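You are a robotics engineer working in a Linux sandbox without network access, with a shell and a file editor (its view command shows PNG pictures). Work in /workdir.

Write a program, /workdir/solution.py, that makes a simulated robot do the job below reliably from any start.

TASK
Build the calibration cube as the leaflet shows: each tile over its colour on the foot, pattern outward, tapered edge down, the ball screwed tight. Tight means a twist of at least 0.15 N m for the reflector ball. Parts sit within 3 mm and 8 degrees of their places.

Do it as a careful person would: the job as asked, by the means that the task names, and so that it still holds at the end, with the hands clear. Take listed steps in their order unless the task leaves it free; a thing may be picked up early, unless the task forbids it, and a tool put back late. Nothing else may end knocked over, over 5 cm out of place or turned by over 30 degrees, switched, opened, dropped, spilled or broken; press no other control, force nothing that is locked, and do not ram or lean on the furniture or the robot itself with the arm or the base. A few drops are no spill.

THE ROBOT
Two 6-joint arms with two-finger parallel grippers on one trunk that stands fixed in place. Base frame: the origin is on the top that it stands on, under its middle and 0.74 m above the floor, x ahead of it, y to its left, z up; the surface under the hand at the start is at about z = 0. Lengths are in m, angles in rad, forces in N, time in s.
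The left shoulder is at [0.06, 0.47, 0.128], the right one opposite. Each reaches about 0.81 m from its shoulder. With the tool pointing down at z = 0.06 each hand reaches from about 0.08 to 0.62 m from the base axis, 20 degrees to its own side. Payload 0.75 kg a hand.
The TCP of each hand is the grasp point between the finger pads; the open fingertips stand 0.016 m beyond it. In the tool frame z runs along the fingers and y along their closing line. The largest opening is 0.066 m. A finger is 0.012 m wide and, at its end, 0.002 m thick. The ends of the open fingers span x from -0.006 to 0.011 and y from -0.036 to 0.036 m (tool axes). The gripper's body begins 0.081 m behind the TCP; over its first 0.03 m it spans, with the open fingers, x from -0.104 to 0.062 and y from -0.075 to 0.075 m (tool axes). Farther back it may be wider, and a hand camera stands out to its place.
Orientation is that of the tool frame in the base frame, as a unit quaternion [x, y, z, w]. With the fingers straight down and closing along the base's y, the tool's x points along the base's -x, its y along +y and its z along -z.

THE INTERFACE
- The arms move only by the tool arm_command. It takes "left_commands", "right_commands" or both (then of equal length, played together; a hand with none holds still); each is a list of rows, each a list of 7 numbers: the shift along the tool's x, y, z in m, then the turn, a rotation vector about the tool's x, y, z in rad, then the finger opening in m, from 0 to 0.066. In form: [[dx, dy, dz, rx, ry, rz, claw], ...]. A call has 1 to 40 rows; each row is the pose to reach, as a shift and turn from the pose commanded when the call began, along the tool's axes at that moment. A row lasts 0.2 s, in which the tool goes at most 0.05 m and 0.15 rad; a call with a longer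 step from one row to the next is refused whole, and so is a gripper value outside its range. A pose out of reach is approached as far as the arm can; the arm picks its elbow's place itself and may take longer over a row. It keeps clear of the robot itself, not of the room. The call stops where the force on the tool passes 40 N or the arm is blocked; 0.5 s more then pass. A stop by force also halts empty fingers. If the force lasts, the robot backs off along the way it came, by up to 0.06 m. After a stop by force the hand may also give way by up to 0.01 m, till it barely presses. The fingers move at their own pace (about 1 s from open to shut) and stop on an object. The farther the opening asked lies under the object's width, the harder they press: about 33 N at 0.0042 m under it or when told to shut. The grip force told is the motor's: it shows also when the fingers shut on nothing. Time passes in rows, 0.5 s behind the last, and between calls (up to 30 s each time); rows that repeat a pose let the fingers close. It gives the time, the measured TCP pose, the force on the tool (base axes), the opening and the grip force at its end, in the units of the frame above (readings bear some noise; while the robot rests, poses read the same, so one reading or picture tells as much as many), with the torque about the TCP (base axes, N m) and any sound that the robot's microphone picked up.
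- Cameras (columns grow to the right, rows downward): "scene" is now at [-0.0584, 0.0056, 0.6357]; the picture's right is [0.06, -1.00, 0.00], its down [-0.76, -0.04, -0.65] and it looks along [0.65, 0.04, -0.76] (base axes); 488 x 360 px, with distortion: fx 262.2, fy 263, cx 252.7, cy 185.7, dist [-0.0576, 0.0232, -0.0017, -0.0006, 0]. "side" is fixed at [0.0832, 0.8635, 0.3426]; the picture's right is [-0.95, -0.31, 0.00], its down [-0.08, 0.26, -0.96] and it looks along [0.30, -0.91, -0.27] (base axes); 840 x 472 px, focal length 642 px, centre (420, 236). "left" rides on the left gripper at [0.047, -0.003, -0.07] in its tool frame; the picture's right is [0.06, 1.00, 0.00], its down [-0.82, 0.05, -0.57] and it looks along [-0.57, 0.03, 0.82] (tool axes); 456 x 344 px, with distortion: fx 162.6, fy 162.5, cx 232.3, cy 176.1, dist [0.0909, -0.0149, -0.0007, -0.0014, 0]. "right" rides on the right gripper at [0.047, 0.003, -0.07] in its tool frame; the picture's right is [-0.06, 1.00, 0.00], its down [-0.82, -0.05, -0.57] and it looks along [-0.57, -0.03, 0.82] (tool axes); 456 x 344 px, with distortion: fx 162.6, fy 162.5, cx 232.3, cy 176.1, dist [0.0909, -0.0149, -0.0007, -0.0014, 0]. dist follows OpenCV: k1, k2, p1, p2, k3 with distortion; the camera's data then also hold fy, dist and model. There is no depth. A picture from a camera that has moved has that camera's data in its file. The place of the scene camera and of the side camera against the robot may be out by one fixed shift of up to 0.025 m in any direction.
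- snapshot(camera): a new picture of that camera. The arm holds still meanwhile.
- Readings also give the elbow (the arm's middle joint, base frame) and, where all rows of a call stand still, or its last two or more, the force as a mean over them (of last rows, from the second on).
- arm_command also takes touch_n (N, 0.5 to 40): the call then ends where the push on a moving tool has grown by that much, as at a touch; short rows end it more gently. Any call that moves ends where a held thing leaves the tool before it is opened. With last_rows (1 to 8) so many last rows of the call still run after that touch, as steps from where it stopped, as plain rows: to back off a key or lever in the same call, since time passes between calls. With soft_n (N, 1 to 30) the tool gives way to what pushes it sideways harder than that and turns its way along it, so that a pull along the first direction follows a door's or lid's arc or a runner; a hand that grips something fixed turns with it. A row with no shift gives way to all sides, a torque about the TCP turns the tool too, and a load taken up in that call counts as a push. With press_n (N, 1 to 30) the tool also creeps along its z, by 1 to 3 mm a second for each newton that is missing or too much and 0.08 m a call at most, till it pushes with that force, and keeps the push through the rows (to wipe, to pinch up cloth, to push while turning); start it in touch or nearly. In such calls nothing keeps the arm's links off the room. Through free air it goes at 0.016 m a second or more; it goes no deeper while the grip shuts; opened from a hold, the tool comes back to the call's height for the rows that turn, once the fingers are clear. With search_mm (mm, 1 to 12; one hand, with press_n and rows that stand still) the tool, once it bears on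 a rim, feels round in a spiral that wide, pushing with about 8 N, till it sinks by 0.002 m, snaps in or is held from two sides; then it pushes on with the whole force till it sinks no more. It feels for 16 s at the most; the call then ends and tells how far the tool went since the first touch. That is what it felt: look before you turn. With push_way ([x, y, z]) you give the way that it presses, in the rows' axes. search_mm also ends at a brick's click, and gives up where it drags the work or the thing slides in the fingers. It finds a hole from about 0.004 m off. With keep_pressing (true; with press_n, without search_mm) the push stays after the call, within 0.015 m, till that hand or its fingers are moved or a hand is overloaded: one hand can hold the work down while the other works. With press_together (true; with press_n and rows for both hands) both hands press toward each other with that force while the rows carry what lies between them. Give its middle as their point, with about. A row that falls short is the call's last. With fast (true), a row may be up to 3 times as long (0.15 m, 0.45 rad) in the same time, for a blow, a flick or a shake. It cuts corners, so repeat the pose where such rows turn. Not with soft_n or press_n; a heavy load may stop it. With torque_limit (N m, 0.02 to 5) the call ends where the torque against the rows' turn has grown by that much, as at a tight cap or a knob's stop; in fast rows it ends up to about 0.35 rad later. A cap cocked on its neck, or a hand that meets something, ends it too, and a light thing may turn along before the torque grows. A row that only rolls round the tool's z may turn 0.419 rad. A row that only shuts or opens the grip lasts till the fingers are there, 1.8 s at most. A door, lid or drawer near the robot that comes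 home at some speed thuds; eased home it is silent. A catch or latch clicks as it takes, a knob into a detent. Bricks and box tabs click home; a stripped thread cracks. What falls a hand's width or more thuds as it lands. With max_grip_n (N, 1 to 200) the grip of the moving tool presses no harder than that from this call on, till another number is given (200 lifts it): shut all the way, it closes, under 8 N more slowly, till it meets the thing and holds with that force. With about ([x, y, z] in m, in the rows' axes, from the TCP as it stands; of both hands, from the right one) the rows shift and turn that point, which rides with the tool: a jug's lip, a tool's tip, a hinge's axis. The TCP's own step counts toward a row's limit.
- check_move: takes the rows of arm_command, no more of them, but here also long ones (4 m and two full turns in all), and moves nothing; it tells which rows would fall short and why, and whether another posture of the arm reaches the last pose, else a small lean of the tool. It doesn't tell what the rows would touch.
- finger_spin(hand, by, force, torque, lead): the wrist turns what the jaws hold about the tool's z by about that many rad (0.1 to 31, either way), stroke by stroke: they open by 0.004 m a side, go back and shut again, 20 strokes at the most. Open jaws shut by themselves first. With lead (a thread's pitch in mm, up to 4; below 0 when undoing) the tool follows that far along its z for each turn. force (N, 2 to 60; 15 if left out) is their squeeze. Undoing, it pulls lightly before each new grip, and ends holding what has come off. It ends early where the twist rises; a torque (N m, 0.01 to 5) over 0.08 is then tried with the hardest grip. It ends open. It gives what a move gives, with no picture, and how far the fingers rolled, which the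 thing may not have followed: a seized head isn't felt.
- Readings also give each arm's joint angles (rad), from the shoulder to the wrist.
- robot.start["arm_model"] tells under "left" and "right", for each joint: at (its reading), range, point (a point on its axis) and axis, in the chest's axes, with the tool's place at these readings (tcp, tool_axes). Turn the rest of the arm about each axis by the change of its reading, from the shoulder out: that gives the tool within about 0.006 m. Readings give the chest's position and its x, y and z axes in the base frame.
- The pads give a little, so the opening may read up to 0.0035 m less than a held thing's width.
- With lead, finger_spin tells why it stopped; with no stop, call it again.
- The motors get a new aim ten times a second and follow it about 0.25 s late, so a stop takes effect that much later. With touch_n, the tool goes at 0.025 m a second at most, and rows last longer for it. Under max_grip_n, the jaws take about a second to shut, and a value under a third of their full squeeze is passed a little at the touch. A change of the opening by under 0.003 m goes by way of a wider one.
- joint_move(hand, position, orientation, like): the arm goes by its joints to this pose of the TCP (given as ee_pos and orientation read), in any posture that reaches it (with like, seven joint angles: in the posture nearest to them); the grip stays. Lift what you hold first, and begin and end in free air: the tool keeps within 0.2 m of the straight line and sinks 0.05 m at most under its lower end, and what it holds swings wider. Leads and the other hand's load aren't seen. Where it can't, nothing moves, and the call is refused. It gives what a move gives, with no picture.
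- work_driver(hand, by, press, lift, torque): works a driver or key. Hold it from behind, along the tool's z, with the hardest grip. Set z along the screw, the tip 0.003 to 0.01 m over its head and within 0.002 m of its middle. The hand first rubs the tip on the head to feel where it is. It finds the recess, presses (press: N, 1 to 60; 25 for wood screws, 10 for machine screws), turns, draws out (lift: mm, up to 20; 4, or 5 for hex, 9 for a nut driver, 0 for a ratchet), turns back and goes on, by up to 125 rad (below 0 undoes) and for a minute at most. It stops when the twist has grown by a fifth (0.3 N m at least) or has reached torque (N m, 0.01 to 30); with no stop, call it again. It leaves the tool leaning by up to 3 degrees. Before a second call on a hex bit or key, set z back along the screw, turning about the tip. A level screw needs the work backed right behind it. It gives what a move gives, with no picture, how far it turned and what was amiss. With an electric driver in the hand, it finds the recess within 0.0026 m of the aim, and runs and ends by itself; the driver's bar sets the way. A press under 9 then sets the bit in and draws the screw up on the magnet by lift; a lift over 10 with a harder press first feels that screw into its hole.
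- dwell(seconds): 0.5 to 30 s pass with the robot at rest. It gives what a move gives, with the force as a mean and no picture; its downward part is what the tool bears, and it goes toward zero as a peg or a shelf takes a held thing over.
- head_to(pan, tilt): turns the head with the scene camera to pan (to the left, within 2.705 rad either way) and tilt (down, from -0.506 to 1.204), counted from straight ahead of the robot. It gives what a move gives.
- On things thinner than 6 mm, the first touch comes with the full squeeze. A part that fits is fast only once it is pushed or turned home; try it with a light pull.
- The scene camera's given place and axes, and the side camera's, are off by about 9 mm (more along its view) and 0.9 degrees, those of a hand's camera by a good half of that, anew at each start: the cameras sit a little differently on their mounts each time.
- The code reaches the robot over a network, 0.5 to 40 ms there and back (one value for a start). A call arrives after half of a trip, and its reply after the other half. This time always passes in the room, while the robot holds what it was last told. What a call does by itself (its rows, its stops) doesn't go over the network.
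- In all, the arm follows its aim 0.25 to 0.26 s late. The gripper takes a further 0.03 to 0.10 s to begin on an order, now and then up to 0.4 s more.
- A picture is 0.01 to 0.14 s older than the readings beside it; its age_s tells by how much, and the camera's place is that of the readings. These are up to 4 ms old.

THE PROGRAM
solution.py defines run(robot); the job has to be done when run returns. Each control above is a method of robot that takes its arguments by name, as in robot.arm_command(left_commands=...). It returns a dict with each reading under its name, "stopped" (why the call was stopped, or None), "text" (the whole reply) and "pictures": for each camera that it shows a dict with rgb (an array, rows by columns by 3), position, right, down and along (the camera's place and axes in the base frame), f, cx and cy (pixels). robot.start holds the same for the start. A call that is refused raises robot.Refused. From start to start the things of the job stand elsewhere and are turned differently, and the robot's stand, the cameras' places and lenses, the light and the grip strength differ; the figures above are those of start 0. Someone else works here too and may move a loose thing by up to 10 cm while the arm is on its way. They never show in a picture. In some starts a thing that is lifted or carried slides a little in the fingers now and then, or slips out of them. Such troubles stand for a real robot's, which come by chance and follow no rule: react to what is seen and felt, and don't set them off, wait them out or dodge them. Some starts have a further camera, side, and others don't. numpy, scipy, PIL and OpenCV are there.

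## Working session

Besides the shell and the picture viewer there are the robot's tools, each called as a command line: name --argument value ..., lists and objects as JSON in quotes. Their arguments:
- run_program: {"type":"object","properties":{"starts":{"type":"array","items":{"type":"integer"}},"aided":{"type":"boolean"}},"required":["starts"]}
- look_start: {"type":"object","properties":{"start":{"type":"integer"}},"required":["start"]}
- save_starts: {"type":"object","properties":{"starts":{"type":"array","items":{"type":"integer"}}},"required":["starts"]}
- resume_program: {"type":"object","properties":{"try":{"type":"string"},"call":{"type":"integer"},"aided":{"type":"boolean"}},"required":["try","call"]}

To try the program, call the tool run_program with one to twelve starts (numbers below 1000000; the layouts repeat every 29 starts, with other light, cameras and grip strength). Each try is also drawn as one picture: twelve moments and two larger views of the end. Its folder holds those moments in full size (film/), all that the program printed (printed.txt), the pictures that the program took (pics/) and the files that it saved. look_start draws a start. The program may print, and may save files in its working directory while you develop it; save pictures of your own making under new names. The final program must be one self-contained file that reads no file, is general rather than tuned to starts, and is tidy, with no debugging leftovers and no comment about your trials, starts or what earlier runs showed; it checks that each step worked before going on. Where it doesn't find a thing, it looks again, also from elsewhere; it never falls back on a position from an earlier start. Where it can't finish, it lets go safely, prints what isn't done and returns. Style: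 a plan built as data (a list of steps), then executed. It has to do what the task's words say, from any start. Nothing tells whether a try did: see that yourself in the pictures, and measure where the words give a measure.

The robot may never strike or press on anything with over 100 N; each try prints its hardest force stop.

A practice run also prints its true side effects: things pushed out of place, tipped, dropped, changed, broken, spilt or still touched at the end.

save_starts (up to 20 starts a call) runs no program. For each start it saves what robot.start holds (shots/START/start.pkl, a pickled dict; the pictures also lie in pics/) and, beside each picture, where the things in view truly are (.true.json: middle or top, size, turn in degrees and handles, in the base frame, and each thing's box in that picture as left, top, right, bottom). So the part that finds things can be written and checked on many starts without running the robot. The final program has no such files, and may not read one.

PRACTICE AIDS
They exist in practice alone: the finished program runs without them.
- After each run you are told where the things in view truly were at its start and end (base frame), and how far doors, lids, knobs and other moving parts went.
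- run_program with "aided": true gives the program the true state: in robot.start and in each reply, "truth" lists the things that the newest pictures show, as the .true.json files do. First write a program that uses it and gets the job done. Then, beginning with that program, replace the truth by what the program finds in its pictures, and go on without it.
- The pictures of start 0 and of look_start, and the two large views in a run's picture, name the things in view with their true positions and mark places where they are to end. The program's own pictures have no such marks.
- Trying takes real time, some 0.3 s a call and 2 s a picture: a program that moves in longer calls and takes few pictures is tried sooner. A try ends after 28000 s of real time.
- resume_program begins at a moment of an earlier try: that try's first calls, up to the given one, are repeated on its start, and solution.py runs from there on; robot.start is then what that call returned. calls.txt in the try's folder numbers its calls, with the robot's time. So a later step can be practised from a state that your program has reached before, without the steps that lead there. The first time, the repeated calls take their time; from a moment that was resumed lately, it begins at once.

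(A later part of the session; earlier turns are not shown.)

```bash
cd /workdir; ls; wc -l src/*.py dev/dbg.py; cat dev/mk.sh; cat src/10_geometry.py src/20_edges.py
```

```text
__pycache__
dev
pics
runs
shots
solution.py
src
src_old
start0
view
   82 src/10_geometry.py
  190 src/20_edges.py
   65 src/25_search.py
  110 src/30_models.py
  227 src/40_arm.py
   55 src/50_parts.py
  154 src/60_world.py
  325 src/70_job.py
   33 src/80_plan.py
   86 dev/dbg.py
 1327 total
#!/bin/bash
# build solution.py from src + debug helpers + an experiment
cd /workdir; cat src/[1-9]*.py dev/dbg.py "$@" > solution.py; python3 -m py_compile solution.py
from dataclasses import dataclass, field
from functools import lru_cache
from itertools import product

import cv2
import numpy as np
from scipy.spatial import ConvexHull
from scipy.spatial.transform import Rotation

MM = 0.001
DEG = np.pi / 180
QUARTER = np.pi / 2
STILL = np.eye(4)


# ---------------------------------------------------------------- poses (4 x 4 matrices)

def pose(place=(0, 0, 0), axes=np.eye(3)):
    T = np.eye(4)
    T[:3, :3], T[:3, 3] = axes, place
    return T


def step(v):
    """The pose of a shift and a rotation vector."""
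    return pose(v[:3], cv2.Rodrigues(np.array(v[3:6], float))[0])


def as_step(T):
    return np.r_[T[:3, 3], Rotation.from_matrix(T[:3, :3]).as_rotvec()]


def shift(x=0.0, y=0.0, z=0.0):
    return pose((x, y, z))


def turn(x=0.0, y=0.0, z=0.0):
    return step((0, 0, 0, x, y, z))


def inv(T):
    return pose(-T[:3, :3].T @ T[:3, 3], T[:3, :3].T)


def carry(T, points):
    return np.asarray(points) @ T[:3, :3].T + T[:3, 3]


def gap(start, end):
    """The shift and the turn, both in the base's axes, from one pose to another."""
    return np.r_[end[:3, 3] - start[:3, 3], cv2.Rodrigues(end[:3, :3] @ start[:3, :3].T)[0].ravel()]


def nudged(T, v):
    """The pose after a shift and a turn on the spot, both in the base's axes."""
    return pose(T[:3, 3] + v[:3], turn(*v[3:6])[:3, :3] @ T[:3, :3])


def yaw_of(T):
    return np.arctan2(T[1, 0] - T[0, 1], T[0, 0] + T[1, 1])


def tilt_of(T):
    return np.arccos(np.clip(T[2, 2], -1, 1))


def upright(T):
    """The pose set flat on the table."""
    return shift(*T[:2, 3]) @ turn(z=yaw_of(T))


def wrap(angle, period=2 * np.pi):
    return (angle + period / 2) % period - period / 2


def spread(place, angle):
    """Standard deviations of a step, from mm and degrees (one number or three of each)."""
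    return np.r_[np.ones(3) * place * MM, np.ones(3) * angle * DEG]


def norm(v):
    return float(np.linalg.norm(v))


# ---------------------------------------------------------------- pictures and model fitting

PAINT = {"wood": (200, 170, 118), "white": (195, 197, 197), "black": (45, 45, 47),
         "red": (185, 55, 52), "green": (45, 140, 72), "blue": (45, 85, 175),
         "yellow": (205, 168, 35), "holder": (170, 125, 85), "ball": (150, 160, 175)}


class Picture:
    """A camera's picture, freed of lens distortion and enlarged twice."""

    def __init__(self, data):
        raw = np.asarray(data["rgb"], np.float32)
        lens = np.array([[data["f"], 0, data["cx"]], [0, data.get("fy", data["f"]), data["cy"]], [0, 0, 1]])
        self.f, self.centre = 2 * data["f"], np.array([2 * data["cx"] + 0.5, 2 * data["cy"] + 0.5])
        ideal = np.array([[self.f, 0, self.centre[0]], [0, self.f, self.centre[1]], [0, 0, 1]])
        height, width = raw.shape[:2]
        u, v = cv2.initUndistortRectifyMap(lens, np.array(data.get("dist", np.zeros(5)), float), None, ideal,
                                           (2 * width, 2 * height), cv2.CV_32FC1)
        self.rgb = cv2.remap(raw, u, v, cv2.INTER_CUBIC, borderMode=cv2.BORDER_REPLICATE).clip(0, 255)
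        self.valid = (u > 1) & (u < width - 2) & (v > 1) & (v < height - 2)
        axes = np.array([data["right"], data["down"], data["along"]], float).T
        self.stated = pose(data["position"], Rotation.from_matrix(axes).as_matrix())
        self.wood, self.open = wood_of(self), self.valid.astype(np.float32)

    def project(self, points):
        return self.centre + self.f * points[..., :2] / np.maximum(points[..., 2:], 1e-3)

    def rays(self, pixels):
        flat = (np.asarray(pixels, float) - self.centre) / self.f
        return np.concatenate([flat, np.ones_like(flat[..., :1])], -1)

    def shows(self, pixels):
        u, v = np.round(pixels).astype(int).T
        height, width = self.valid.shape
        return (u >= 0) & (u < width) & (v >= 0) & (v < height) & self.valid[v.clip(0, height - 1), u.clip(0, width - 1)]

    def sample(self, pixels):
        return cv2.remap(self.rgb, pixels.astype(np.float32), None, cv2.INTER_LINEAR, borderMode=cv2.BORDER_REPLICATE)

    def cover(self, model, T):
        """Leaves out of all searching what this model, posed in the camera, hides."""
        for solid in model:
            pixels = self.project(carry(T, solid.corners)).clip(-5000, 5000)
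            cv2.fillConvexPoly(self.open, cv2.convexHull(pixels.astype(np.int32)), 0)


class Solid:
    """A convex piece of a model. Without a paint it only hides what lies behind it."""

    def __init__(self, corners, paint=None, traced=True):
        self.corners, self.paint, self.traced = np.array(corners, float), paint, traced and paint is not None
        planes = ConvexHull(self.corners).equations
        self.planes = planes[np.unique(planes.round(6), axis=0, return_index=True)[1]]
        self.middle = self.corners.mean(0)
        self.radius = np.linalg.norm(self.corners - self.middle, axis=1).max()

    def moved(self, T):
        return Solid(carry(T, self.corners), self.paint, self.traced)


def cast(scene, rays):
    """Depth and colour of the first solid along each ray; a scene lists (model, pose in the camera)."""
    depth = np.full(len(rays), np.inf)
    colour = np.tile(np.array(PAINT["wood"], float), (len(rays), 1))
    length = np.linalg.norm(rays, axis=1)
    for model, T in scene:
        eye, ways = inv(T)[:3, 3], rays @ T[:3, :3]
        for solid in model:
            to = solid.middle - eye
            near = np.flatnonzero(to @ to - (ways @ to / length) ** 2 < solid.radius ** 2)
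            if not len(near):
                continue
            slope = ways[near] @ solid.planes[:, :3].T
            at = -(solid.planes[:, :3] @ eye + solid.planes[:, 3]) / np.where(slope == 0, 1e-12, slope)
            enter, leave = np.where(slope < 0, at, 0).max(1), np.where(slope >= 0, at, np.inf).min(1)
            hit = (enter < leave) & (enter < depth[near])
            depth[near[hit]] = enter[hit]
            colour[near[hit]] = PAINT.get(solid.paint, np.nan)
    return depth, colour


def outline(picture, model, T, spacing):
    """Points along the outlines of a model's solids, with their outward normals in the picture."""
    points, normals, colours = [np.zeros((0, 3))], [np.zeros((0, 2))], [np.zeros((0, 3))]
    for solid in model:
        seen = carry(T, solid.corners)
        if not solid.traced or seen[:, 2].min() < 5 * MM:
            continue
        pixels = picture.project(seen)
        ring = cv2.convexHull(pixels.astype(np.float32), returnPoints=False).ravel()
        for a, b in zip(ring, np.roll(ring, -1)):
            side = pixels[b] - pixels[a]
            length = np.hypot(*side)
            if length < 1.5:
                continue
            count = min(max(int(length / spacing), 1), 200)
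            share = (np.arange(count)[:, None] + 0.5) / count
            share = share * seen[a, 2] / (share * seen[a, 2] + (1 - share) * seen[b, 2])
            points.append(solid.corners[a] + share * (solid.corners[b] - solid.corners[a]))
            normals.append(np.tile([side[1] / length, -side[0] / length], (count, 1)))
            colours.append(np.tile(PAINT[solid.paint], (count, 1)))
    return np.vstack(points), np.vstack(normals), np.vstack(colours)


def trace(picture, scene, index, reach, spacing=4.0):
    """Looks for the visible edges of one model of a scene, up to `reach` pixels from where they should be.

    Gives the model's points, the normals, each edge's place along its normal, and whether it was found.
    """
    model, T = scene[index]
    points, normals, own = outline(picture, model, T, spacing)
    seen = carry(T, points)
    pixels = picture.project(seen)
    keep = picture.shows(pixels - 4 * normals) & picture.shows(pixels + 4 * normals)
    points, normals, own, seen, pixels = (a[keep] for a in (points, normals, own, seen, pixels))
    if not len(points):
        return points, normals, np.zeros(0), np.zeros(0, bool)
    along = normals[:, ::-1] * [1, -1]
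    probes = [pixels + a * normals + b * along for a, b in ((-0.3, 0), (-3, 0), (0.6, 0), (3.5, 0), (2, 2.5), (2, -2.5))]
    depth, colour = cast(scene, picture.rays(np.vstack(probes)))
    depth, colour = depth.reshape(6, -1), colour.reshape(6, -1, 3)
    contrast = colour[2] - own
    keep = ((colour[:2] == own).all((0, 2)) & (colour[3:] == colour[2]).all((0, 2))
            & (depth[2] > seen[:, 2] - 1.5 * MM) & (np.linalg.norm(contrast, axis=1) > 50))
    points, normals, pixels, along, contrast = (a[keep] for a in (points, normals, pixels, along, contrast))
    if not len(points):
        return points, normals, np.zeros(0), np.zeros(0, bool)
    offsets = np.arange(-reach - 3, reach + 4)
    line = pixels[:, None] + offsets[:, None] * normals[:, None]
    profile = sum(picture.sample(line + b * along[:, None]) for b in (-1.5, 0, 1.5)) / 3
    size = np.linalg.norm(contrast, axis=1)
    profile = np.einsum("ijk,ik->ij", profile, contrast / size[:, None])
    rise = profile[:, 4:] + profile[:, 3:-1] - profile[:, 1:-3] - profile[:, :-4]
    offsets, rows = offsets[2:-2], np.arange(len(points))
    peaks = (rise[:, 1:-1] >= rise[:, :-2]) & (rise[:, 1:-1] > rise[:, 2:])
    merit = peaks * np.minimum(rise[:, 1:-1], size[:, None]) / (1 + (offsets[1:-1] / reach) ** 2)
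    best = merit.argmax(1) + 1
    before, top, after = rise[rows, best - 1], rise[rows, best], rise[rows, best + 1]
    found = peaks[rows, best - 1] & (top > 0.16 * size)
    fine = offsets[best] + 0.5 * (after - before) / np.maximum(2 * top - before - after, 1e-6)
    return points, normals, np.einsum("ij,ij->i", pixels, normals) + np.where(found, fine, 0), found


@dataclass
class Fit:
    """The parameters that fit best, and for each fitted model how many of its edge points agree."""
    x: np.ndarray
    error: np.ndarray
    agreeing: list = field(default_factory=list)
    expected: list = field(default_factory=list)
    rms: float = 0.0

    def share(self, k=0):
        return self.agreeing[k] / max(self.expected[k], 1)

    def good(self, k=0, share=0.7, points=25):
        return self.share(k) >= share and self.agreeing[k] >= points


def fit(views, prior, reaches=(14, 7, 3), start=None):
    """Fits parameters x, of standard deviations `prior` about zero, so that models lie on their edges.

    views(x) lists (picture, scene, number of leading models of that scene that are fitted).
    """
    x = np.zeros(len(prior)) if start is None else np.array(start, float)
    prior = np.r_[prior, 0.3]
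    x = np.r_[x, 0.0]                   # the last parameter is the blur's spread of bright over dark, in pixels
    for reach in reaches:
        edges = [(v, k, *trace(picture, scene, k, reach, 4.0 if reach < 10 else 6.0))
                 for v, (picture, scene, count) in enumerate(views(x[:-1])) for k in range(count)]
        found = np.concatenate([edge[5] for edge in edges])

        def misses(x):
            shown = views(x[:-1])
            return np.concatenate([np.einsum("ij,ij->i", shown[v][0].project(carry(shown[v][1][k][1], points)), normals) - at
                                   for v, k, points, normals, at, _ in edges]) + x[-1]

        slopes = np.array([misses(x + d) - misses(x) for d in np.diag(prior * 1e-3)]).T * 1e3
        for scale in np.geomspace(max(reach * 0.7, 1.2), max(reach * 0.2, 0.7), 6):
            miss = misses(x)
            weight = found / (1 + (miss / scale) ** 2) ** 2 / scale ** 2
            certainty = slopes.T @ (slopes * weight[:, None]) + np.eye(len(x))
            x = x - prior * np.linalg.solve(certainty, slopes.T @ (weight * miss) + x / prior)
    miss = misses(x)
    agree = found & (np.abs(miss) < 1.3)
    parts = np.split(agree, np.cumsum([len(edge[5]) for edge in edges])[:-1])
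    return Fit(x[:-1], (prior * np.sqrt(np.diag(np.linalg.inv(certainty))))[:-1], [int(p.sum()) for p in parts],
               [len(p) for p in parts], float(np.sqrt(np.mean(miss[agree] ** 2))) if agree.any() else 0.0)
```

```bash
cd /workdir; cat src/25_search.py src/30_models.py
```

```text
# ---------------------------------------------------------------- searching a whole picture

TONES = np.array([[1, 0, -1], [0.6, -1.2, 0.6], [0.2, 0.2, 0.2]], np.float32).T


def wood_of(picture):
    """The colour that the table has in this picture."""
    rgb = picture.rgb[::4, ::4][picture.valid[::4, ::4]]
    red, green, blue = rgb.T
    wooden = (red > 70) & (green < red) & (green > 0.7 * red) & (blue < 0.85 * green) & (blue > 0.45 * green)
    return np.median(rgb[wooden], axis=0) if wooden.any() else np.array(PAINT["wood"], np.float32)


def match(picture, camera, model, poses, reach):
    """Slides renderings of a model over the table, up to `reach` from each pose; gives (likeness, pose) of each."""
    eye, view, wood = camera[:3, 3], inv(camera), np.array(PAINT["wood"], np.float32)
    corners = np.vstack([solid.corners for solid in model if solid.paint])
    size = np.ptp(corners, axis=0).max()
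    cell, anchor = size / 28, carry(poses[0], (corners.min(0) + corners.max(0)) / 2)
    ways = np.array([carry(T, corners) for T in poses]) - eye
    if ways[..., 2].max() > -0.02 or norm(anchor - eye) > 2.6 * (eye[2] - anchor[2]):
        return []
    shadow = eye + ways * (anchor[2] - eye[2]) / ways[..., 2:] - anchor
    half, slide = int(np.abs(shadow).max() / cell) + 4, int(reach / cell) + 1
    ticks = np.arange(-half - slide, half + slide + 1) * cell
    rays = carry(view, anchor + np.stack(np.broadcast_arrays(ticks[:, None], ticks, 0.0), -1))
    pixels = picture.project(rays)
    shown = cv2.remap(picture.open, pixels.astype(np.float32), None, cv2.INTER_NEAREST)[..., None]
    seen = cv2.GaussianBlur(((picture.sample(pixels) / picture.wood - 1) * wood * shown) @ TONES, (0, 0), 0.8)
    energy = (seen ** 2).sum(2)
    if (energy > 50 ** 2).sum() < 20:
        return []
    rays = rays[slide:-slide, slide:-slide]
    blur = np.hypot(0.8, 1.6 * norm(anchor - eye) / picture.f / cell)
    found = []
    for T in poses:
        colour = cast([(model, view @ T)], (rays / rays[..., 2:]).reshape(-1, 3))[1].reshape(rays.shape).astype(np.float32)
        drawn = np.nan_to_num(colour - wood) @ TONES
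        around = cv2.dilate(drawn.any(2).astype(np.float32), np.ones((7, 7))) * ~np.isnan(colour[..., 0])
        drawn = cv2.GaussianBlur(drawn, (0, 0), blur)
        likeness = 2 * cv2.matchTemplate(seen, drawn, cv2.TM_CCORR) / (
            (drawn ** 2).sum() + cv2.matchTemplate(energy, around, cv2.TM_CCORR) + 1)
        x, y = np.unravel_index(likeness.argmax(), likeness.shape)
        found.append((float(likeness[x, y]), shift((x - slide) * cell, (y - slide) * cell) @ T))
    return found


def search(picture, camera, model, rests, period, centre, reach, allowed=lambda T: True):
    """Where a model lies on the table within `reach` of a place: (likeness, pose), the likeliest first."""
    count = int(reach / (0.125 * camera[2, 3])) + 1
    ticks = (2 * np.arange(count) + 1 - count) * reach / count
    middle = np.mean([solid.middle for solid in model], axis=0)
    found = []
    for x, y, rest in product(ticks + centre[0], ticks + centre[1], rests):
        rest = shift(*-carry(rest, middle)[:2]) @ rest
        poses = [shift(x, y) @ turn(z=yaw) @ rest for yaw in np.arange(0, period - DEG, 18 * DEG)]
        found += sorted(match(picture, camera, model, poses, reach / count), key=lambda f: -f[0])[:2]
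    found = sorted((f for f in found if allowed(f[1])), key=lambda f: -f[0])[:5]
    for k, (_, T) in enumerate(found):
        at = shift(*carry(T, middle))
        poses = [at @ turn(z=yaw * DEG) @ inv(at) @ T for yaw in (0, -4, 4, -8, 8, -12, 12)]
        found[k] = max(match(picture, camera, model, poses, 0.012), key=lambda f: f[0], default=(0, T))
    return sorted(found, key=lambda f: -f[0])


# ---------------------------------------------------------------- shapes (sizes in mm)

def box(x, y, z, paint=None, traced=True):
    return Solid(np.array(list(product(x, y, z))) * MM, paint, traced)


def cylinder(radius, z, paint=None, sides=24):
    around = np.arange(sides) * 2 * np.pi / sides
    return Solid(np.array([(radius * np.cos(a), radius * np.sin(a), c) for a in around for c in z]) * MM, paint)


def joined(*solids, paint=None):
    return Solid(np.vstack([solid.corners for solid in solids]), paint)


COLOURS = ("blue", "yellow", "red", "green")        # anticlockwise round the foot, from its x axis


def foot_model():
    top, ink = 14, (14, 14.02)
    model = [box((-65, 65), (-65, 65), (top - 0.02, top), "white", traced=False),
             box((-64.9, 64.9), (-64.9, 64.9), (0, top - 0.1)), cylinder(20, (top, 19)), cylinder(14, (19, 60)),
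             box((-8, 8), (-8, 8), (60, 69)), cylinder(3.3, (69, 139), sides=8)]
    for k, colour in enumerate(COLOURS):
        model.append(box((39, 59.8), (-26, 26), ink, colour).moved(turn(z=k * QUARTER)))
    for x, y, side in product((-46.8, 46.8), (-46.8, 46.8), (-13, 13)):
        model.append(box((x, x + side), (y, y + side), ink, "black"))
    return model


def frame_model():
    post = [((22.1, 29.3), (22.1, 29.3)), ((27.3, 29.3), (18.6, 22.1)), ((18.6, 22.1), (27.3, 29.3)),
            ((20.7, 22.7), (18.6, 22.1)), ((18.6, 22.1), (20.7, 22.7))]
    quarter = [box(x, y, (6, 56), "black") for x, y in post] + [box((8.4, 29.3), (-29.3, 29.3), (0, 6), "black")]
    return [solid.moved(turn(z=k * QUARTER)) for k in range(4) for solid in quarter]


def lid_model():
    return [box((-29.3, 29.3), (-29.3, 29.3), (4, 9), "black"), box((-19.7, 19.7), (-19.7, 19.7), (0, 4), "black"),
            cylinder(11, (9, 19), "black")]


def ball_model():
    k = np.arange(200) + 0.5
    up, around = 1 - k / 100, k * np.pi * (3 - np.sqrt(5))
    globe = np.c_[np.sqrt(1 - up ** 2) * np.cos(around), np.sqrt(1 - up ** 2) * np.sin(around), up]
    return [Solid((globe * 12.6 + [0, 0, 25.5]) * MM, "ball"),
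            joined(cylinder(10.9, (0.4, 11)), cylinder(5, (0, 14)), paint="black")]


def tile_model(colour):
    """A tile standing on its tapered edge, with its pattern toward +x."""
    return [joined(box((-2, 2), (-21.5, 21.5), (2.3, 50)), box((-0.8, 0.8), (-20.4, 20.4), (0, 1)), paint=colour),
            box((2, 2.02), (-18.1, 18.1), (3.4, 39.6), "white"), box((2.02, 2.04), (-14.8, 14.8), (6.7, 36.3), "black"),
            box((2.04, 2.06), (-10.5, 10.5), (11, 32))]


@lru_cache(maxsize=32)
def finger_model(opening):
    """The ends of the two fingers in the tool frame, with the rest of them as mere cover."""
    ends = np.array([(8.92, -0.1, 16), (-0.89, -0.1, 16), (8.92, 1.68, 16), (-0.89, 1.68, 16)])
    roots = np.array([(15.1, 2.9, -14), (-11.68, 2.9, -14), (15.1, 14.45, -14), (-11.68, 14.45, -14)])
    link = np.array([(x, y, z) for x, z in ((17, -30), (34, -45), (2, -45), (27, -58)) for y in (6, 30)])
    pieces = [(np.r_[ends, roots], "black"), (np.r_[roots + [0, 0, 0.1], ends + 2.2 * (roots - ends)], None), (link, None)]
    return [Solid((corners * MM + [0, opening / 2, 0]) * [1, side, 1], paint) for side in (-1, 1) for corners, paint in pieces]


FOOT, FRAME, LID, BALL = foot_model(), frame_model(), lid_model(), ball_model()
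TILES = {colour: tile_model(colour) for colour in COLOURS}
HOLDER = [box((side * 2.3, side * 22), (-36, 36), (-6, 12), "holder", traced=False) for side in (-1, 1)]   # round one tile
LEAFLET = [joined(box((0, 30), (-210, 210), (0, 0.1)), box((26, 30), (-210, 210), (49.9, 50)), paint="white"),
           joined(box((26, 193), (-209, 209), (0, 50)), box((137, 140), (-210, 210), (264, 265)))]
PALM = [box((-104, 65), (-78, 78), (-160, -81)), box((25, 72), (-25, 25), (-95, -50)), cylinder(50, (-250, -160), sides=8)]
TRUNK = [cylinder(58, (0, 50), sides=12), cylinder(42, (50, 130), sides=12),
         joined(cylinder(32, (110, 120), sides=8), cylinder(28, (400, 410), sides=8).moved(shift(-0.12)))]
ARM_BASE = [cylinder(115, (0, 22), sides=12), cylinder(80, (22, 170), sides=12)]


# ---------------------------------------------------------------- room between things

def skin(model, spacing=0.01):
    """Points all over the surface of a model."""
    points = []
    for solid in model:
        for a, b, c in solid.corners[ConvexHull(solid.corners).simplices]:
            n = int(max(norm(b - a), norm(c - b), norm(a - c)) / spacing) + 1
            points += [a + (i * (b - a) + j * (c - a)) / n for i in range(n + 1) for j in range(n + 1 - i)]
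    points = np.array(points)
    return points[np.unique((points / spacing * 2).round(), axis=0, return_index=True)[1]]


@lru_cache(maxsize=8)
def hand_skin(opening):
    fingers = finger_model(opening)
    return np.vstack([skin(PALM, 0.02), skin(fingers), *(solid.corners for solid in fingers)])


def clearances(points, scene, enough=0.03):
    """How near the points come to each model of a scene, and to the table; `enough` at the most."""
    found = []
    for model, T in scene:
        local, least = carry(inv(T), points), enough
        corners = np.vstack([solid.corners for solid in model])
        local = local[((local > corners.min(0) - enough) & (local < corners.max(0) + enough)).all(1)]
        for solid in model if len(local) else ():
            least = min(least, (local @ solid.planes[:, :3].T + solid.planes[:, 3]).max(1).min())
        found.append(least)
    return np.array([*found, min(points[:, 2].min(), enough)])
```

```bash
cd /workdir; cat src/40_arm.py src/50_parts.py
```

```text
# ---------------------------------------------------------------- the arms

DOWN = turn(y=np.pi)                    # fingers straight down, camera on the robot's side
WIDE = 0.066
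PAD = shift(0.004, 0, 0.014)            # where the fingertips pinch, in the tool frame
MOUNT = {"left": step(np.r_[np.array([48, -2.7, -70]) * MM, np.array([-28.08, -26.46, 83.6]) * DEG]),
         "right": step(np.r_[np.array([48, 2.7, -70]) * MM, np.array([-26.88, -28.55, 90.18]) * DEG])}
DEAD_BAND = np.array([3.5, 14, -8, 3, 3, 3]) * 1e-3       # of each joint, from its friction (rad)
SHAKE = np.array([2, 1.3, 1.3, 2, 2, 2]), np.full(6, 0.8)   # a glide's first and last shake, in dead bands
JOINTS = [0, 1, 3, 4, 5, 6]
FOLDED = np.array([-0.18, -0.28, 1.83, 0, 1.6, -0.18])      # the left arm's posture out of the way
WRIST = (0, 0, -0.2)


class Trouble(Exception):
    """A step did not work."""


class Arm:
    """One arm with its gripper and camera. It learns from its pictures how far its readings are out."""

    def __init__(self, robot, side):
        self.robot, self.side = robot, side
        model = robot.start["arm_model"][side]
        chest = pose(robot.start["chest position"], np.array(robot.start["chest axes"]).T)
        self.zero, self.limits = np.array(model["at"])[JOINTS], np.array(model["range"])[JOINTS]
        self.points = carry(chest, model["point"])[JOINTS]
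        self.axes = np.array(model["axis"])[JOINTS] @ chest[:3, :3].T
        self.axes /= np.linalg.norm(self.axes, axis=1)[:, None]
        self.home = chest @ pose(model["tcp"], Rotation.from_matrix(np.array(model["tool_axes"]).T).as_matrix())
        self.shoulder = self.points[1]
        self.mount = MOUNT[side]
        self.bias = np.zeros(9)         # an offset of each joint, then a shift of the whole arm
        self.doubt = np.diag(np.r_[np.array([0.7, 0.7, 0.7, 2.5, 2.5, 3]) * DEG, np.array([8, 8, 4]) * MM] ** 2)
        self.opening, self.held, self.calibrated = WIDE, None, False
        self.parked = FOLDED * [np.sign(self.shoulder[1]), 1, 1, 1, 1, np.sign(self.shoulder[1])]
        self.note(robot.start)
        self.aim, self.slack = self.joints, 6.0

    def forward(self, joints):
        """The tool's pose as the motors read it, and its Jacobian."""
        T, points, axes = np.eye(4), [], []
        for point, axis, angle in zip(self.points, self.axes, joints - self.zero):
            points.append(T[:3, :3] @ point + T[:3, 3])
            axes.append(T[:3, :3] @ axis)
            spin = cv2.Rodrigues(axis * angle)[0]
            T = T @ pose(point - spin @ point, spin)
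        T = T @ self.home
        return T, np.vstack([np.cross(axes, T[:3, 3] - points).T, np.transpose(axes)])

    def tool_at(self, joints):
        return shift(*self.bias[6:]) @ self.forward(joints + self.bias[:6])[0]

    @property
    def tool(self):
        return self.tool_at(self.joints)

    @property
    def camera(self):
        return self.tool @ self.mount

    def learn(self, tool):
        """Takes in a sighting of the tool's true pose (a Kalman filter)."""
        self.doubt = self.doubt + np.diag(np.r_[np.full(6, 0.03 * DEG), np.full(3, 0.4 * MM)] ** 2)
        slopes = np.c_[self.forward(self.joints + self.bias[:6])[1], np.eye(6)[:, :3]]
        gain = self.doubt @ slopes.T @ np.linalg.inv(slopes @ self.doubt @ slopes.T + np.diag(spread(0.25, 0.12) ** 2))
        self.bias = self.bias + gain @ gap(self.tool, tool)
        self.doubt = self.doubt - gain @ slopes @ self.doubt

    def solve(self, read, joints):
        """Joint angles near the given ones at which the motors read this pose, or None."""
        for _ in range(25):
            T, jacobian = self.forward(joints)
            miss = gap(T, read)
            if norm(miss) < 1e-6:
                return joints
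            change = np.linalg.solve(jacobian.T @ jacobian + 1e-6 * np.eye(6), jacobian.T @ miss)
            joints = joints + change / max(1, 2 * np.abs(change).max())
        return None

    def posture(self, tool, near=None):
        """Elbow-up joint angles that truly give this tool pose, or None."""
        tool = shift(*-self.bias[6:]) @ tool
        wrist = carry(tool, WRIST) - self.shoulder
        if not 0.15 < norm(wrist) < 0.608:
            return None
        if near is None:
            was = carry(self.home, WRIST) - self.shoulder
            swing = wrap(np.arctan2(wrist[1], wrist[0]) - np.arctan2(was[1], was[0])) * np.sign(self.axes[0, 2])
            seed = np.array([self.zero[0] + swing, 0.2, 1.4, 0, 1.5, 0])
            seed[5] = as_step(inv(self.forward(seed)[0]) @ tool)[3:] @ self.home[:3, :3].T @ self.axes[5]
        joints = self.solve(tool, seed if near is None else near + self.bias[:6])
        if joints is None:
            return None
        joints = joints - self.bias[:6]
        if near is None:
            joints[5] = wrap(joints[5])
        inside = (joints > self.limits[:, 0] + 0.02) & (joints < self.limits[:, 1] - 0.02)
        return joints if inside.all() and abs(joints[3]) < 1.9 and joints[4] > 0.15 else None

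    def line(self, joints, target):
        """Postures along a straight line of the tool, or None."""
        start = self.tool_at(joints)
        way = gap(start, target)
        count = int(max(norm(way[:3]) / 0.02, norm(way[3:]) / 0.2)) + 1
        path = []
        for part in np.outer(np.arange(1, count + 1) / count, way):
            joints = self.posture(nudged(start, part), joints)
            if joints is None:
                return None
            path.append(joints)
        return path

    def strain(self, joints):
        """How near a posture is to the arm's limits: 0 if it is far from them."""
        stretch = norm(carry(self.forward(joints)[0], WRIST) - self.shoulder)
        over = [(stretch - 0.55) / 0.022, (0.22 - stretch) / 0.03, (abs(joints[5]) - 2.3) / 0.25, (abs(joints[3]) - 1.2) / 0.3,
                (0.6 - joints[4]) / 0.2, (joints[4] - 1.9) / 0.12]
        return float((np.maximum(over, 0) ** 2).sum())

    def ways_out(self, joints):
        """Ever safer ways to leave a posture: at once, upward, and upward and then folded."""
        tool = self.tool_at(joints)
        inward = (self.shoulder - tool[:3, 3])[:2] / norm((self.shoulder - tool[:3, 3])[:2])
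        raised = (self.posture(shift(*inward * pull, max(0.23 - tool[2, 3], 0.02)) @ tool, joints) for pull in (0, 0.03, 0.06, 0.1))
        up = [posture for posture in raised if posture is not None][:1]
        return [[], up, [*up, np.r_[joints[0], FOLDED[1:5], joints[5]]]]

    def shape(self, joints):
        """Points on the hand and on what it holds."""
        points = hand_skin(self.held.width if self.held else self.opening)
        if self.held:
            points = np.vstack([points, carry(self.held.hold, self.held.skin)])
        return carry(self.tool_at(joints), points)

    def note(self, reply):
        side = self.side
        read = pose(reply[side + "_ee_pos"], Rotation.from_quat(reply[side + "_orientation"]).as_matrix())
        joints = np.array(reply[side + "_joint angles"])[JOINTS]
        solved = self.solve(read, joints)
        self.joints = joints if solved is None else solved
        self.width, self.reply = reply[side + "_width"], reply

    def command(self, rows, aim, **options):
        """One call of the arm that is to end at this aim; tells why it stopped, if it did."""
        rows = [[*map(float, row), self.opening] for row in rows]
        self.note(self.robot.arm_command(**{self.side + "_commands": rows}, **options))
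        if self.reply["stopped"]:
            self.aim, self.slack = self.joints, 6.0
        else:
            self.aim, self.slack = aim, min(self.slack + 0.05 + (np.abs(aim - self.aim)[:5].max() / 0.15) ** 2, 6.0)
        if self.held and self.width < self.held.width - 0.008:
            raise Trouble(f"the {self.held.name} slipped out of the fingers")
        return self.reply["stopped"]

    def send(self, path, **options):
        """Runs the aim through these postures, one a row."""
        for first in range(0, len(path), 40):
            part, origin = path[first:first + 40], inv(self.forward(self.aim)[0])
            stopped = self.command([as_step(origin @ self.forward(joints)[0]) for joints in part], part[-1], **options)
            if stopped:
                raise Trouble(f"the {self.side} arm was {stopped}")

    def roll(self, angle, pace=0.4, rest=0, **options):
        """Turns the tool about its own axis by less than half a turn, and then keeps still for some rows."""
        count = int(abs(angle) / pace) + 1
        rows = [(0, 0, 0, 0, 0, angle * min(k / count, 1)) for k in range(1, count + rest + 1)]
        return self.command(rows, self.aim + np.eye(6)[5] * angle * np.sign(self.axes[5] @ self.home[:3, 2]), **options)

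    def follow(self, postures, pace=0.03, **options):
        """Moves through the postures, by at most `pace` a row."""
        path = []
        for start, end in zip([self.aim, *postures], postures):
            speed = self.forward((start + end) / 2)[1] @ (end - start)
            count = int(max(norm(speed[:3]) / pace, norm(speed[3:]) / 0.11, np.abs(end - start).max() / 0.11)) + 1
            path += list(np.linspace(start, end, count + 1)[1:])
        self.send(path, **options)

    def way_to(self, target):
        path = self.line(self.aim, target)
        if path is None:
            raise Trouble(f"the {self.side} arm cannot reach {target[:3, 3].round(3)}")
        return path

    def go(self, target, **options):
        """Moves the tool along a straight line."""
        self.follow(self.way_to(target), **options)

    def glide(self, target, free=True):
        """Moves a short way precisely: a fading shake of the aim keeps the joints from sticking.

        In free air, what is left between the aim and the joints is sag, and the aim is corrected for it.
        """
        postures = np.array([self.aim, *self.way_to(target)])
        count = max(12, 5 * len(postures) - 5)
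        shares = np.r_[np.arange(1, count + 1) / count, np.ones(4)] * (len(postures) - 1)
        path = np.transpose([np.interp(shares, range(len(postures)), joint) for joint in postures.T])
        path += np.linspace(*SHAKE, len(path)) * DEAD_BAND * (-1) ** np.arange(len(path))[::-1, None]
        self.send([*path, postures[-1]])
        if free:
            self.slack = self.slack / (self.slack + 1)
            self.aim = self.aim + self.slack * (self.joints - self.aim)

    def grip(self, opening, **options):
        self.opening = float(np.clip(opening, 0, WIDE))
        self.send([self.aim], **options)

    def look(self):
        picture = Picture(self.robot.snapshot(camera=self.side)["pictures"][self.side])
        picture.cover(*self.fingers())
        if self.held:
            picture.cover(self.held.model, inv(self.mount) @ self.held.hold)
        return picture

    def fingers(self):
        """The fingers as the hand's camera sees them."""
        return finger_model(round(self.width, 4)), inv(self.mount)

    def find_mount(self, pictures):
        """Finds where the camera sits on the hand from how it sees the open fingers."""
        fingers, mount = self.fingers()[0], MOUNT[self.side]
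        result = fit(lambda x: [(picture, [(fingers, inv(mount @ step(x)))], 1) for picture in pictures],
                     spread((4, 4, 6), 0.5), (40, 25, 14, 7, 3))
        if sum(result.agreeing) > 0.6 * sum(result.expected):
            self.mount = mount @ step(result.x)


# ---------------------------------------------------------------- the parts and how each is handled

LEANS = np.array([0, -10, -20, 10, -30, -40, 20, -50, 30, -60, 40, -70, 50, 60, 70]) * DEG    # below 0: toward the camera


@dataclass(eq=False)
class Part:
    name: str
    model: list
    seat: np.ndarray            # its place in the foot's axes
    period: float               # it is the same after this turn about its upright axis
    pinch: tuple                # where the fingertips hold it
    sides: int                  # from how many sides it can be held
    width: float                # between the fingers
    opening: float              # of the fingers round it
    over: float                 # the height over its seat to which it is carried
    rims: tuple                 # the heights over its seat at which it has to enter something
    rests: list                 # how it can lie on the table, upright first
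    guard: float = 0.0          # the height over its seat that the fingertips must keep
    stand: list = field(default_factory=list)       # what holds it while it is upright
    in_frame: bool = False      # the frame, not the foot, sets its place
    pose: np.ndarray = None     # where it lies
    hold: np.ndarray = None     # how it sits in the tool frame
    built: bool = False

    def __post_init__(self):
        self.skin = skin(self.model)

    def turns(self):
        """The turns that leave it as it is."""
        return [turn(z=yaw) for yaw in np.arange(0, 2 * np.pi - DEG, self.period)]

    def grasps(self):
        """Poses of the tool in the part's axes, each with the cost of its lean, the cheapest first."""
        for lean, side in product(LEANS, np.pi + np.arange(self.sides) * 2 * np.pi / self.sides):
            pinch = shift(*self.pinch) @ shift(z=5 * MM * abs(np.sin(lean)))
            yield (lean / (20 * DEG if lean < 0 else 8 * DEG)) ** 2, turn(z=side) @ pinch @ turn(y=lean) @ DOWN @ inv(PAD)

    def with_stand(self, T):
        return self.model + self.stand if tilt_of(T) < 0.5 else self.model


def make_parts():
    frame = Part("frame", FRAME, shift(z=0.06), QUARTER, (-0.024, 0, 0.026), 4, 0.0583, WIDE, 0.1, (0.009,),
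                 [STILL, shift(z=0.0293) @ turn(y=QUARTER), shift(z=0.056) @ turn(y=np.pi)])
    tiles = [Part(f"{colour} tile", TILES[colour], turn(z=k * QUARTER) @ shift(0.025, 0, 0.066), 2 * np.pi, (0, 0, 0.03), 2,
                  0.0423, 0.053, 0.085, (0.05,), [shift(z=0.006), *(shift(z=0.002) @ turn(y=a) for a in (QUARTER, -QUARTER))],
                  guard=0.054, stand=HOLDER, in_frame=True) for k, colour in enumerate(COLOURS)]
    lid = Part("lid", LID, shift(z=0.112), QUARTER, (0, 0, 0.012), 12, 0.0211, 0.036, 0.052, (0.0265, 0.004),
               [STILL, shift(z=0.019) @ turn(y=np.pi)], in_frame=True)
    ball = Part("ball", BALL, shift(z=0.138), 30 * DEG, (0, 0, 0.007), 12, 0.0202, 0.04, 0.028, (0.0,),
                [STILL, shift(z=0.0107) @ turn(y=85 * DEG)])
    return {part.name: part for part in (frame, *tiles, lid, ball)}
```

```bash
cd /workdir; cat src/60_world.py
```

```text
# ---------------------------------------------------------------- what stands where

TABLE = np.array([0.2, 0.0]), 0.52      # the middle of the table's part that the arms reach, and its half width
LOW = [box((-900, 900), (-900, 900), (0, 50))]      # loose things may stand anywhere in this layer
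HEAD_TILT = 1.05


class World:
    """Keeps track of the things on the table. Heights and directions are the table's."""

    def __init__(self, robot):
        self.robot = robot
        self.arms = [Arm(robot, "left"), Arm(robot, "right")]
        self.parts = make_parts()
        self.foot = None
        self.play = STILL               # how the frame is shifted and turned within the play of its seat
        self.eye = np.zeros(6)          # how far the scene camera's given pose is out
        self.fixtures = [(TRUNK, STILL), *((ARM_BASE, shift(*arm.shoulder[:2])) for arm in self.arms)]

    def seat(self, part, foot=None, play=None):
        foot, play = self.foot if foot is None else foot, self.play if play is None else play
        if part.in_frame or part.model is FRAME:
            frame = self.parts["frame"].seat
            foot = foot @ frame @ play @ inv(frame)
        return foot @ part.seat

    def cube(self, foot=None, play=None):
        """The foot with what is built on it, as a scene."""
        foot = self.foot if foot is None else foot
        return [(FOOT, foot), *((part.model, self.seat(part, foot, play)) for part in self.parts.values() if part.built)]

    def around(self, but=None):
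        """All else that stands on the table, as a scene."""
        return self.fixtures + [(part.with_stand(part.pose), part.pose) for part in self.parts.values()
                                if part.pose is not None and part is not but]

    # ------------------------------------------------------------ with the scene camera

    def overview(self, pan=0.0):
        self.robot.head_to(pan=pan, tilt=HEAD_TILT)
        return Picture(self.robot.snapshot(camera="scene")["pictures"]["scene"])

    def scene_camera(self, picture, eye=None):
        eye = self.eye if eye is None else eye
        return shift(*eye[:3]) @ picture.stated @ turn(*eye[3:])

    def find_foot(self, picture):
        camera = self.scene_camera(picture)
        for _, T in search(picture, camera, FOOT, [STILL], 2 * np.pi, *TABLE)[:3]:
            result = fit(lambda x: [(picture, self.cube(inv(camera) @ nudged(T, x)), 1)], spread((10, 10, 15), (1, 1, 5)), (7, 4, 3))
            if result.good(points=20):
                self.foot = upright(T)
                return True
        return False

    def find_leaflet(self, picture):
        camera = self.scene_camera(picture)
        found = search(picture, camera, LEAFLET, [turn(z=yaw * DEG) for yaw in range(-30, 31, 15)], 2 * DEG, (0.42, 0), 0.2,
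                       lambda T: T[0, 3] < 0.6)
        self.fixtures = [thing for thing in self.fixtures if thing[0] is not LEAFLET]
        if found and found[0][0] > 0.6:
            T = found[0][1]
            result = fit(lambda x: [(picture, [(LEAFLET, inv(camera) @ nudged(T, x))], 1)], spread((30, 30, 1), (0.3, 0.3, 8)))
            self.fixtures.append((LEAFLET, nudged(T, result.x) if result.good() else T))

    def align_scene_camera(self, picture, seen_at):
        """Corrects the scene camera, to which the foot seemed to stand elsewhere than the hands found it."""
        start = self.eye + np.r_[self.foot[:3, 3] - seen_at[:3, 3], 0, 0, 0]
        result = fit(lambda x: [(picture, self.cube(inv(self.scene_camera(picture, x)) @ self.foot), 1)], spread(15, 0.9), (7, 4, 3), start)
        if result.good(points=20):
            self.eye = result.x

    def find(self, part, picture, camera, rests, area=TABLE, ruled_out=()):
        """Searches a picture for a loose part, wherever no other thing stands or blocks the view."""
        others = [(model, inv(camera) @ T) for model, T in self.cube() + self.around(part) if model is not HOLDER]
        middle = part.model[0].middle if part.stand else part.skin.mean(0)

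        def allowed(T):
            place = carry(T, middle)
            seen = carry(inv(camera), [place])
            return (np.abs(place[:2] - TABLE[0]).max() < TABLE[1] and all(norm(place - spot) > 0.02 for spot in ruled_out)
                    and cast(others, seen / seen[0, 2])[0][0] > seen[0, 2] + 0.01 and clearances(seen, others)[:-1].min() > 0.012)

        found = [f for rest in rests for f in search(picture, camera, part.with_stand(rest), [rest],
                                                     part.period if tilt_of(rest) < 0.5 else 2 * np.pi, *area, allowed)]
        likeness, T = max(found, key=lambda f: f[0], default=(0, None))
        part.pose = T if likeness > 0.55 else None
        return part.pose is not None

    # ------------------------------------------------------------ with a hand's camera

    def locate(self, arm, part, doubt, reaches=(14, 7, 3)):
        """Measures a loose part that lies about where it is thought to; tells whether it is there."""
        picture, view, T = arm.look(), inv(arm.camera), part.pose
        others = [arm.fingers(), *((model, view @ place) for model, place in self.cube() + self.around(part))]
        result = fit(lambda x: [(picture, [(part.with_stand(T), view @ nudged(T, x)), *others], 1)], doubt, reaches)
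        T = nudged(T, result.x)
        if not result.good(points=15):
            return False
        if part.stand and len(reaches) > 3:
            def likeness(model, place):
                return max((f[0] for f in match(picture, arm.camera, model, [place], 0)), default=0)
            if any(likeness(model, T @ flip) > likeness(part.model, T) + 0.01 for model, flip in product(TILES.values(), (STILL, turn(z=np.pi)))):
                return False
        part.pose = T
        return True

    def sight(self, arm, placed=None, picture=None):
        """Measures the hand, and what it holds, against the foot.

        With a part that was just placed, gives how far that is from its seat (or None if it is not seen).
        """
        picture, held = picture or arm.look(), arm.held
        frame = self.parts["frame"].built and placed is not self.parts["frame"]

        def views(x):
            at, play = inv(arm.tool @ step(x[:6]) @ arm.mount) @ foot, step(x[6:12])
            base, *built = self.cube(at, play)
            built = [thing for thing in built if not placed or thing[0] is not placed.model]
            loose = [(held.model, inv(arm.mount) @ PAD @ step(x[12:]) @ inv(PAD) @ held.hold)] if held else []
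            loose += [(placed.model, self.seat(placed, at, play) @ step(x[12:]))] if placed else []
            return [(picture, [base, *loose, *built, arm.fingers()], 1 + len(loose) + frame)]

        def guesses():
            if arm.calibrated:
                yield self.foot, spread(2, 0.7), 1, (20, 12, 7, 3)
                yield self.foot, spread(6, 2), 3, (40, 25, 14, 7, 3)
            for _, T in search(picture, arm.camera, FOOT, [STILL], 2 * np.pi, self.foot[:2, 3], 0.13)[:2]:
                yield T, spread(15, 4), 2, (40, 25, 14, 7, 3)

        for foot, doubt, slide, reaches in guesses():
            loose = slide * spread((3, 0.5, 4), (1.5, 3, 1)) if held else slide * spread((1, 1, 4), (1, 1, 2))
            result = fit(views, np.r_[doubt, spread((0.4, 0.4, 1), (0.5, 0.5, 2.5)), loose], reaches,
                         np.r_[np.zeros(6), as_step(self.play), np.zeros(6)])
            part_seen = not (held or placed) or result.good(1, 0.6, 12)
            if result.good(0, 0.6) and (part_seen or slide > 1):
                break
        else:
            raise Trouble("the foot is not to be seen")
        seen = views(result.x)[0][1][0][1]
        moved = gap(self.foot, arm.camera @ seen)
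        if arm.calibrated and (norm(moved[:2]) > 0.006 or abs(moved[5]) > 2.5 * DEG):
            self.foot = upright(arm.camera @ seen)
        arm.learn(self.foot @ inv(seen) @ inv(arm.mount))
        if arm.calibrated:
            self.foot = upright(arm.camera @ seen)
        self.play = step(result.x[6:12])
        if held and not part_seen:
            raise Trouble(f"the {held.name} is not seen in the fingers")
        if held:
            held.hold = PAD @ step(result.x[12:]) @ inv(PAD) @ held.hold
        return result.x[12:] if placed and part_seen else None
```

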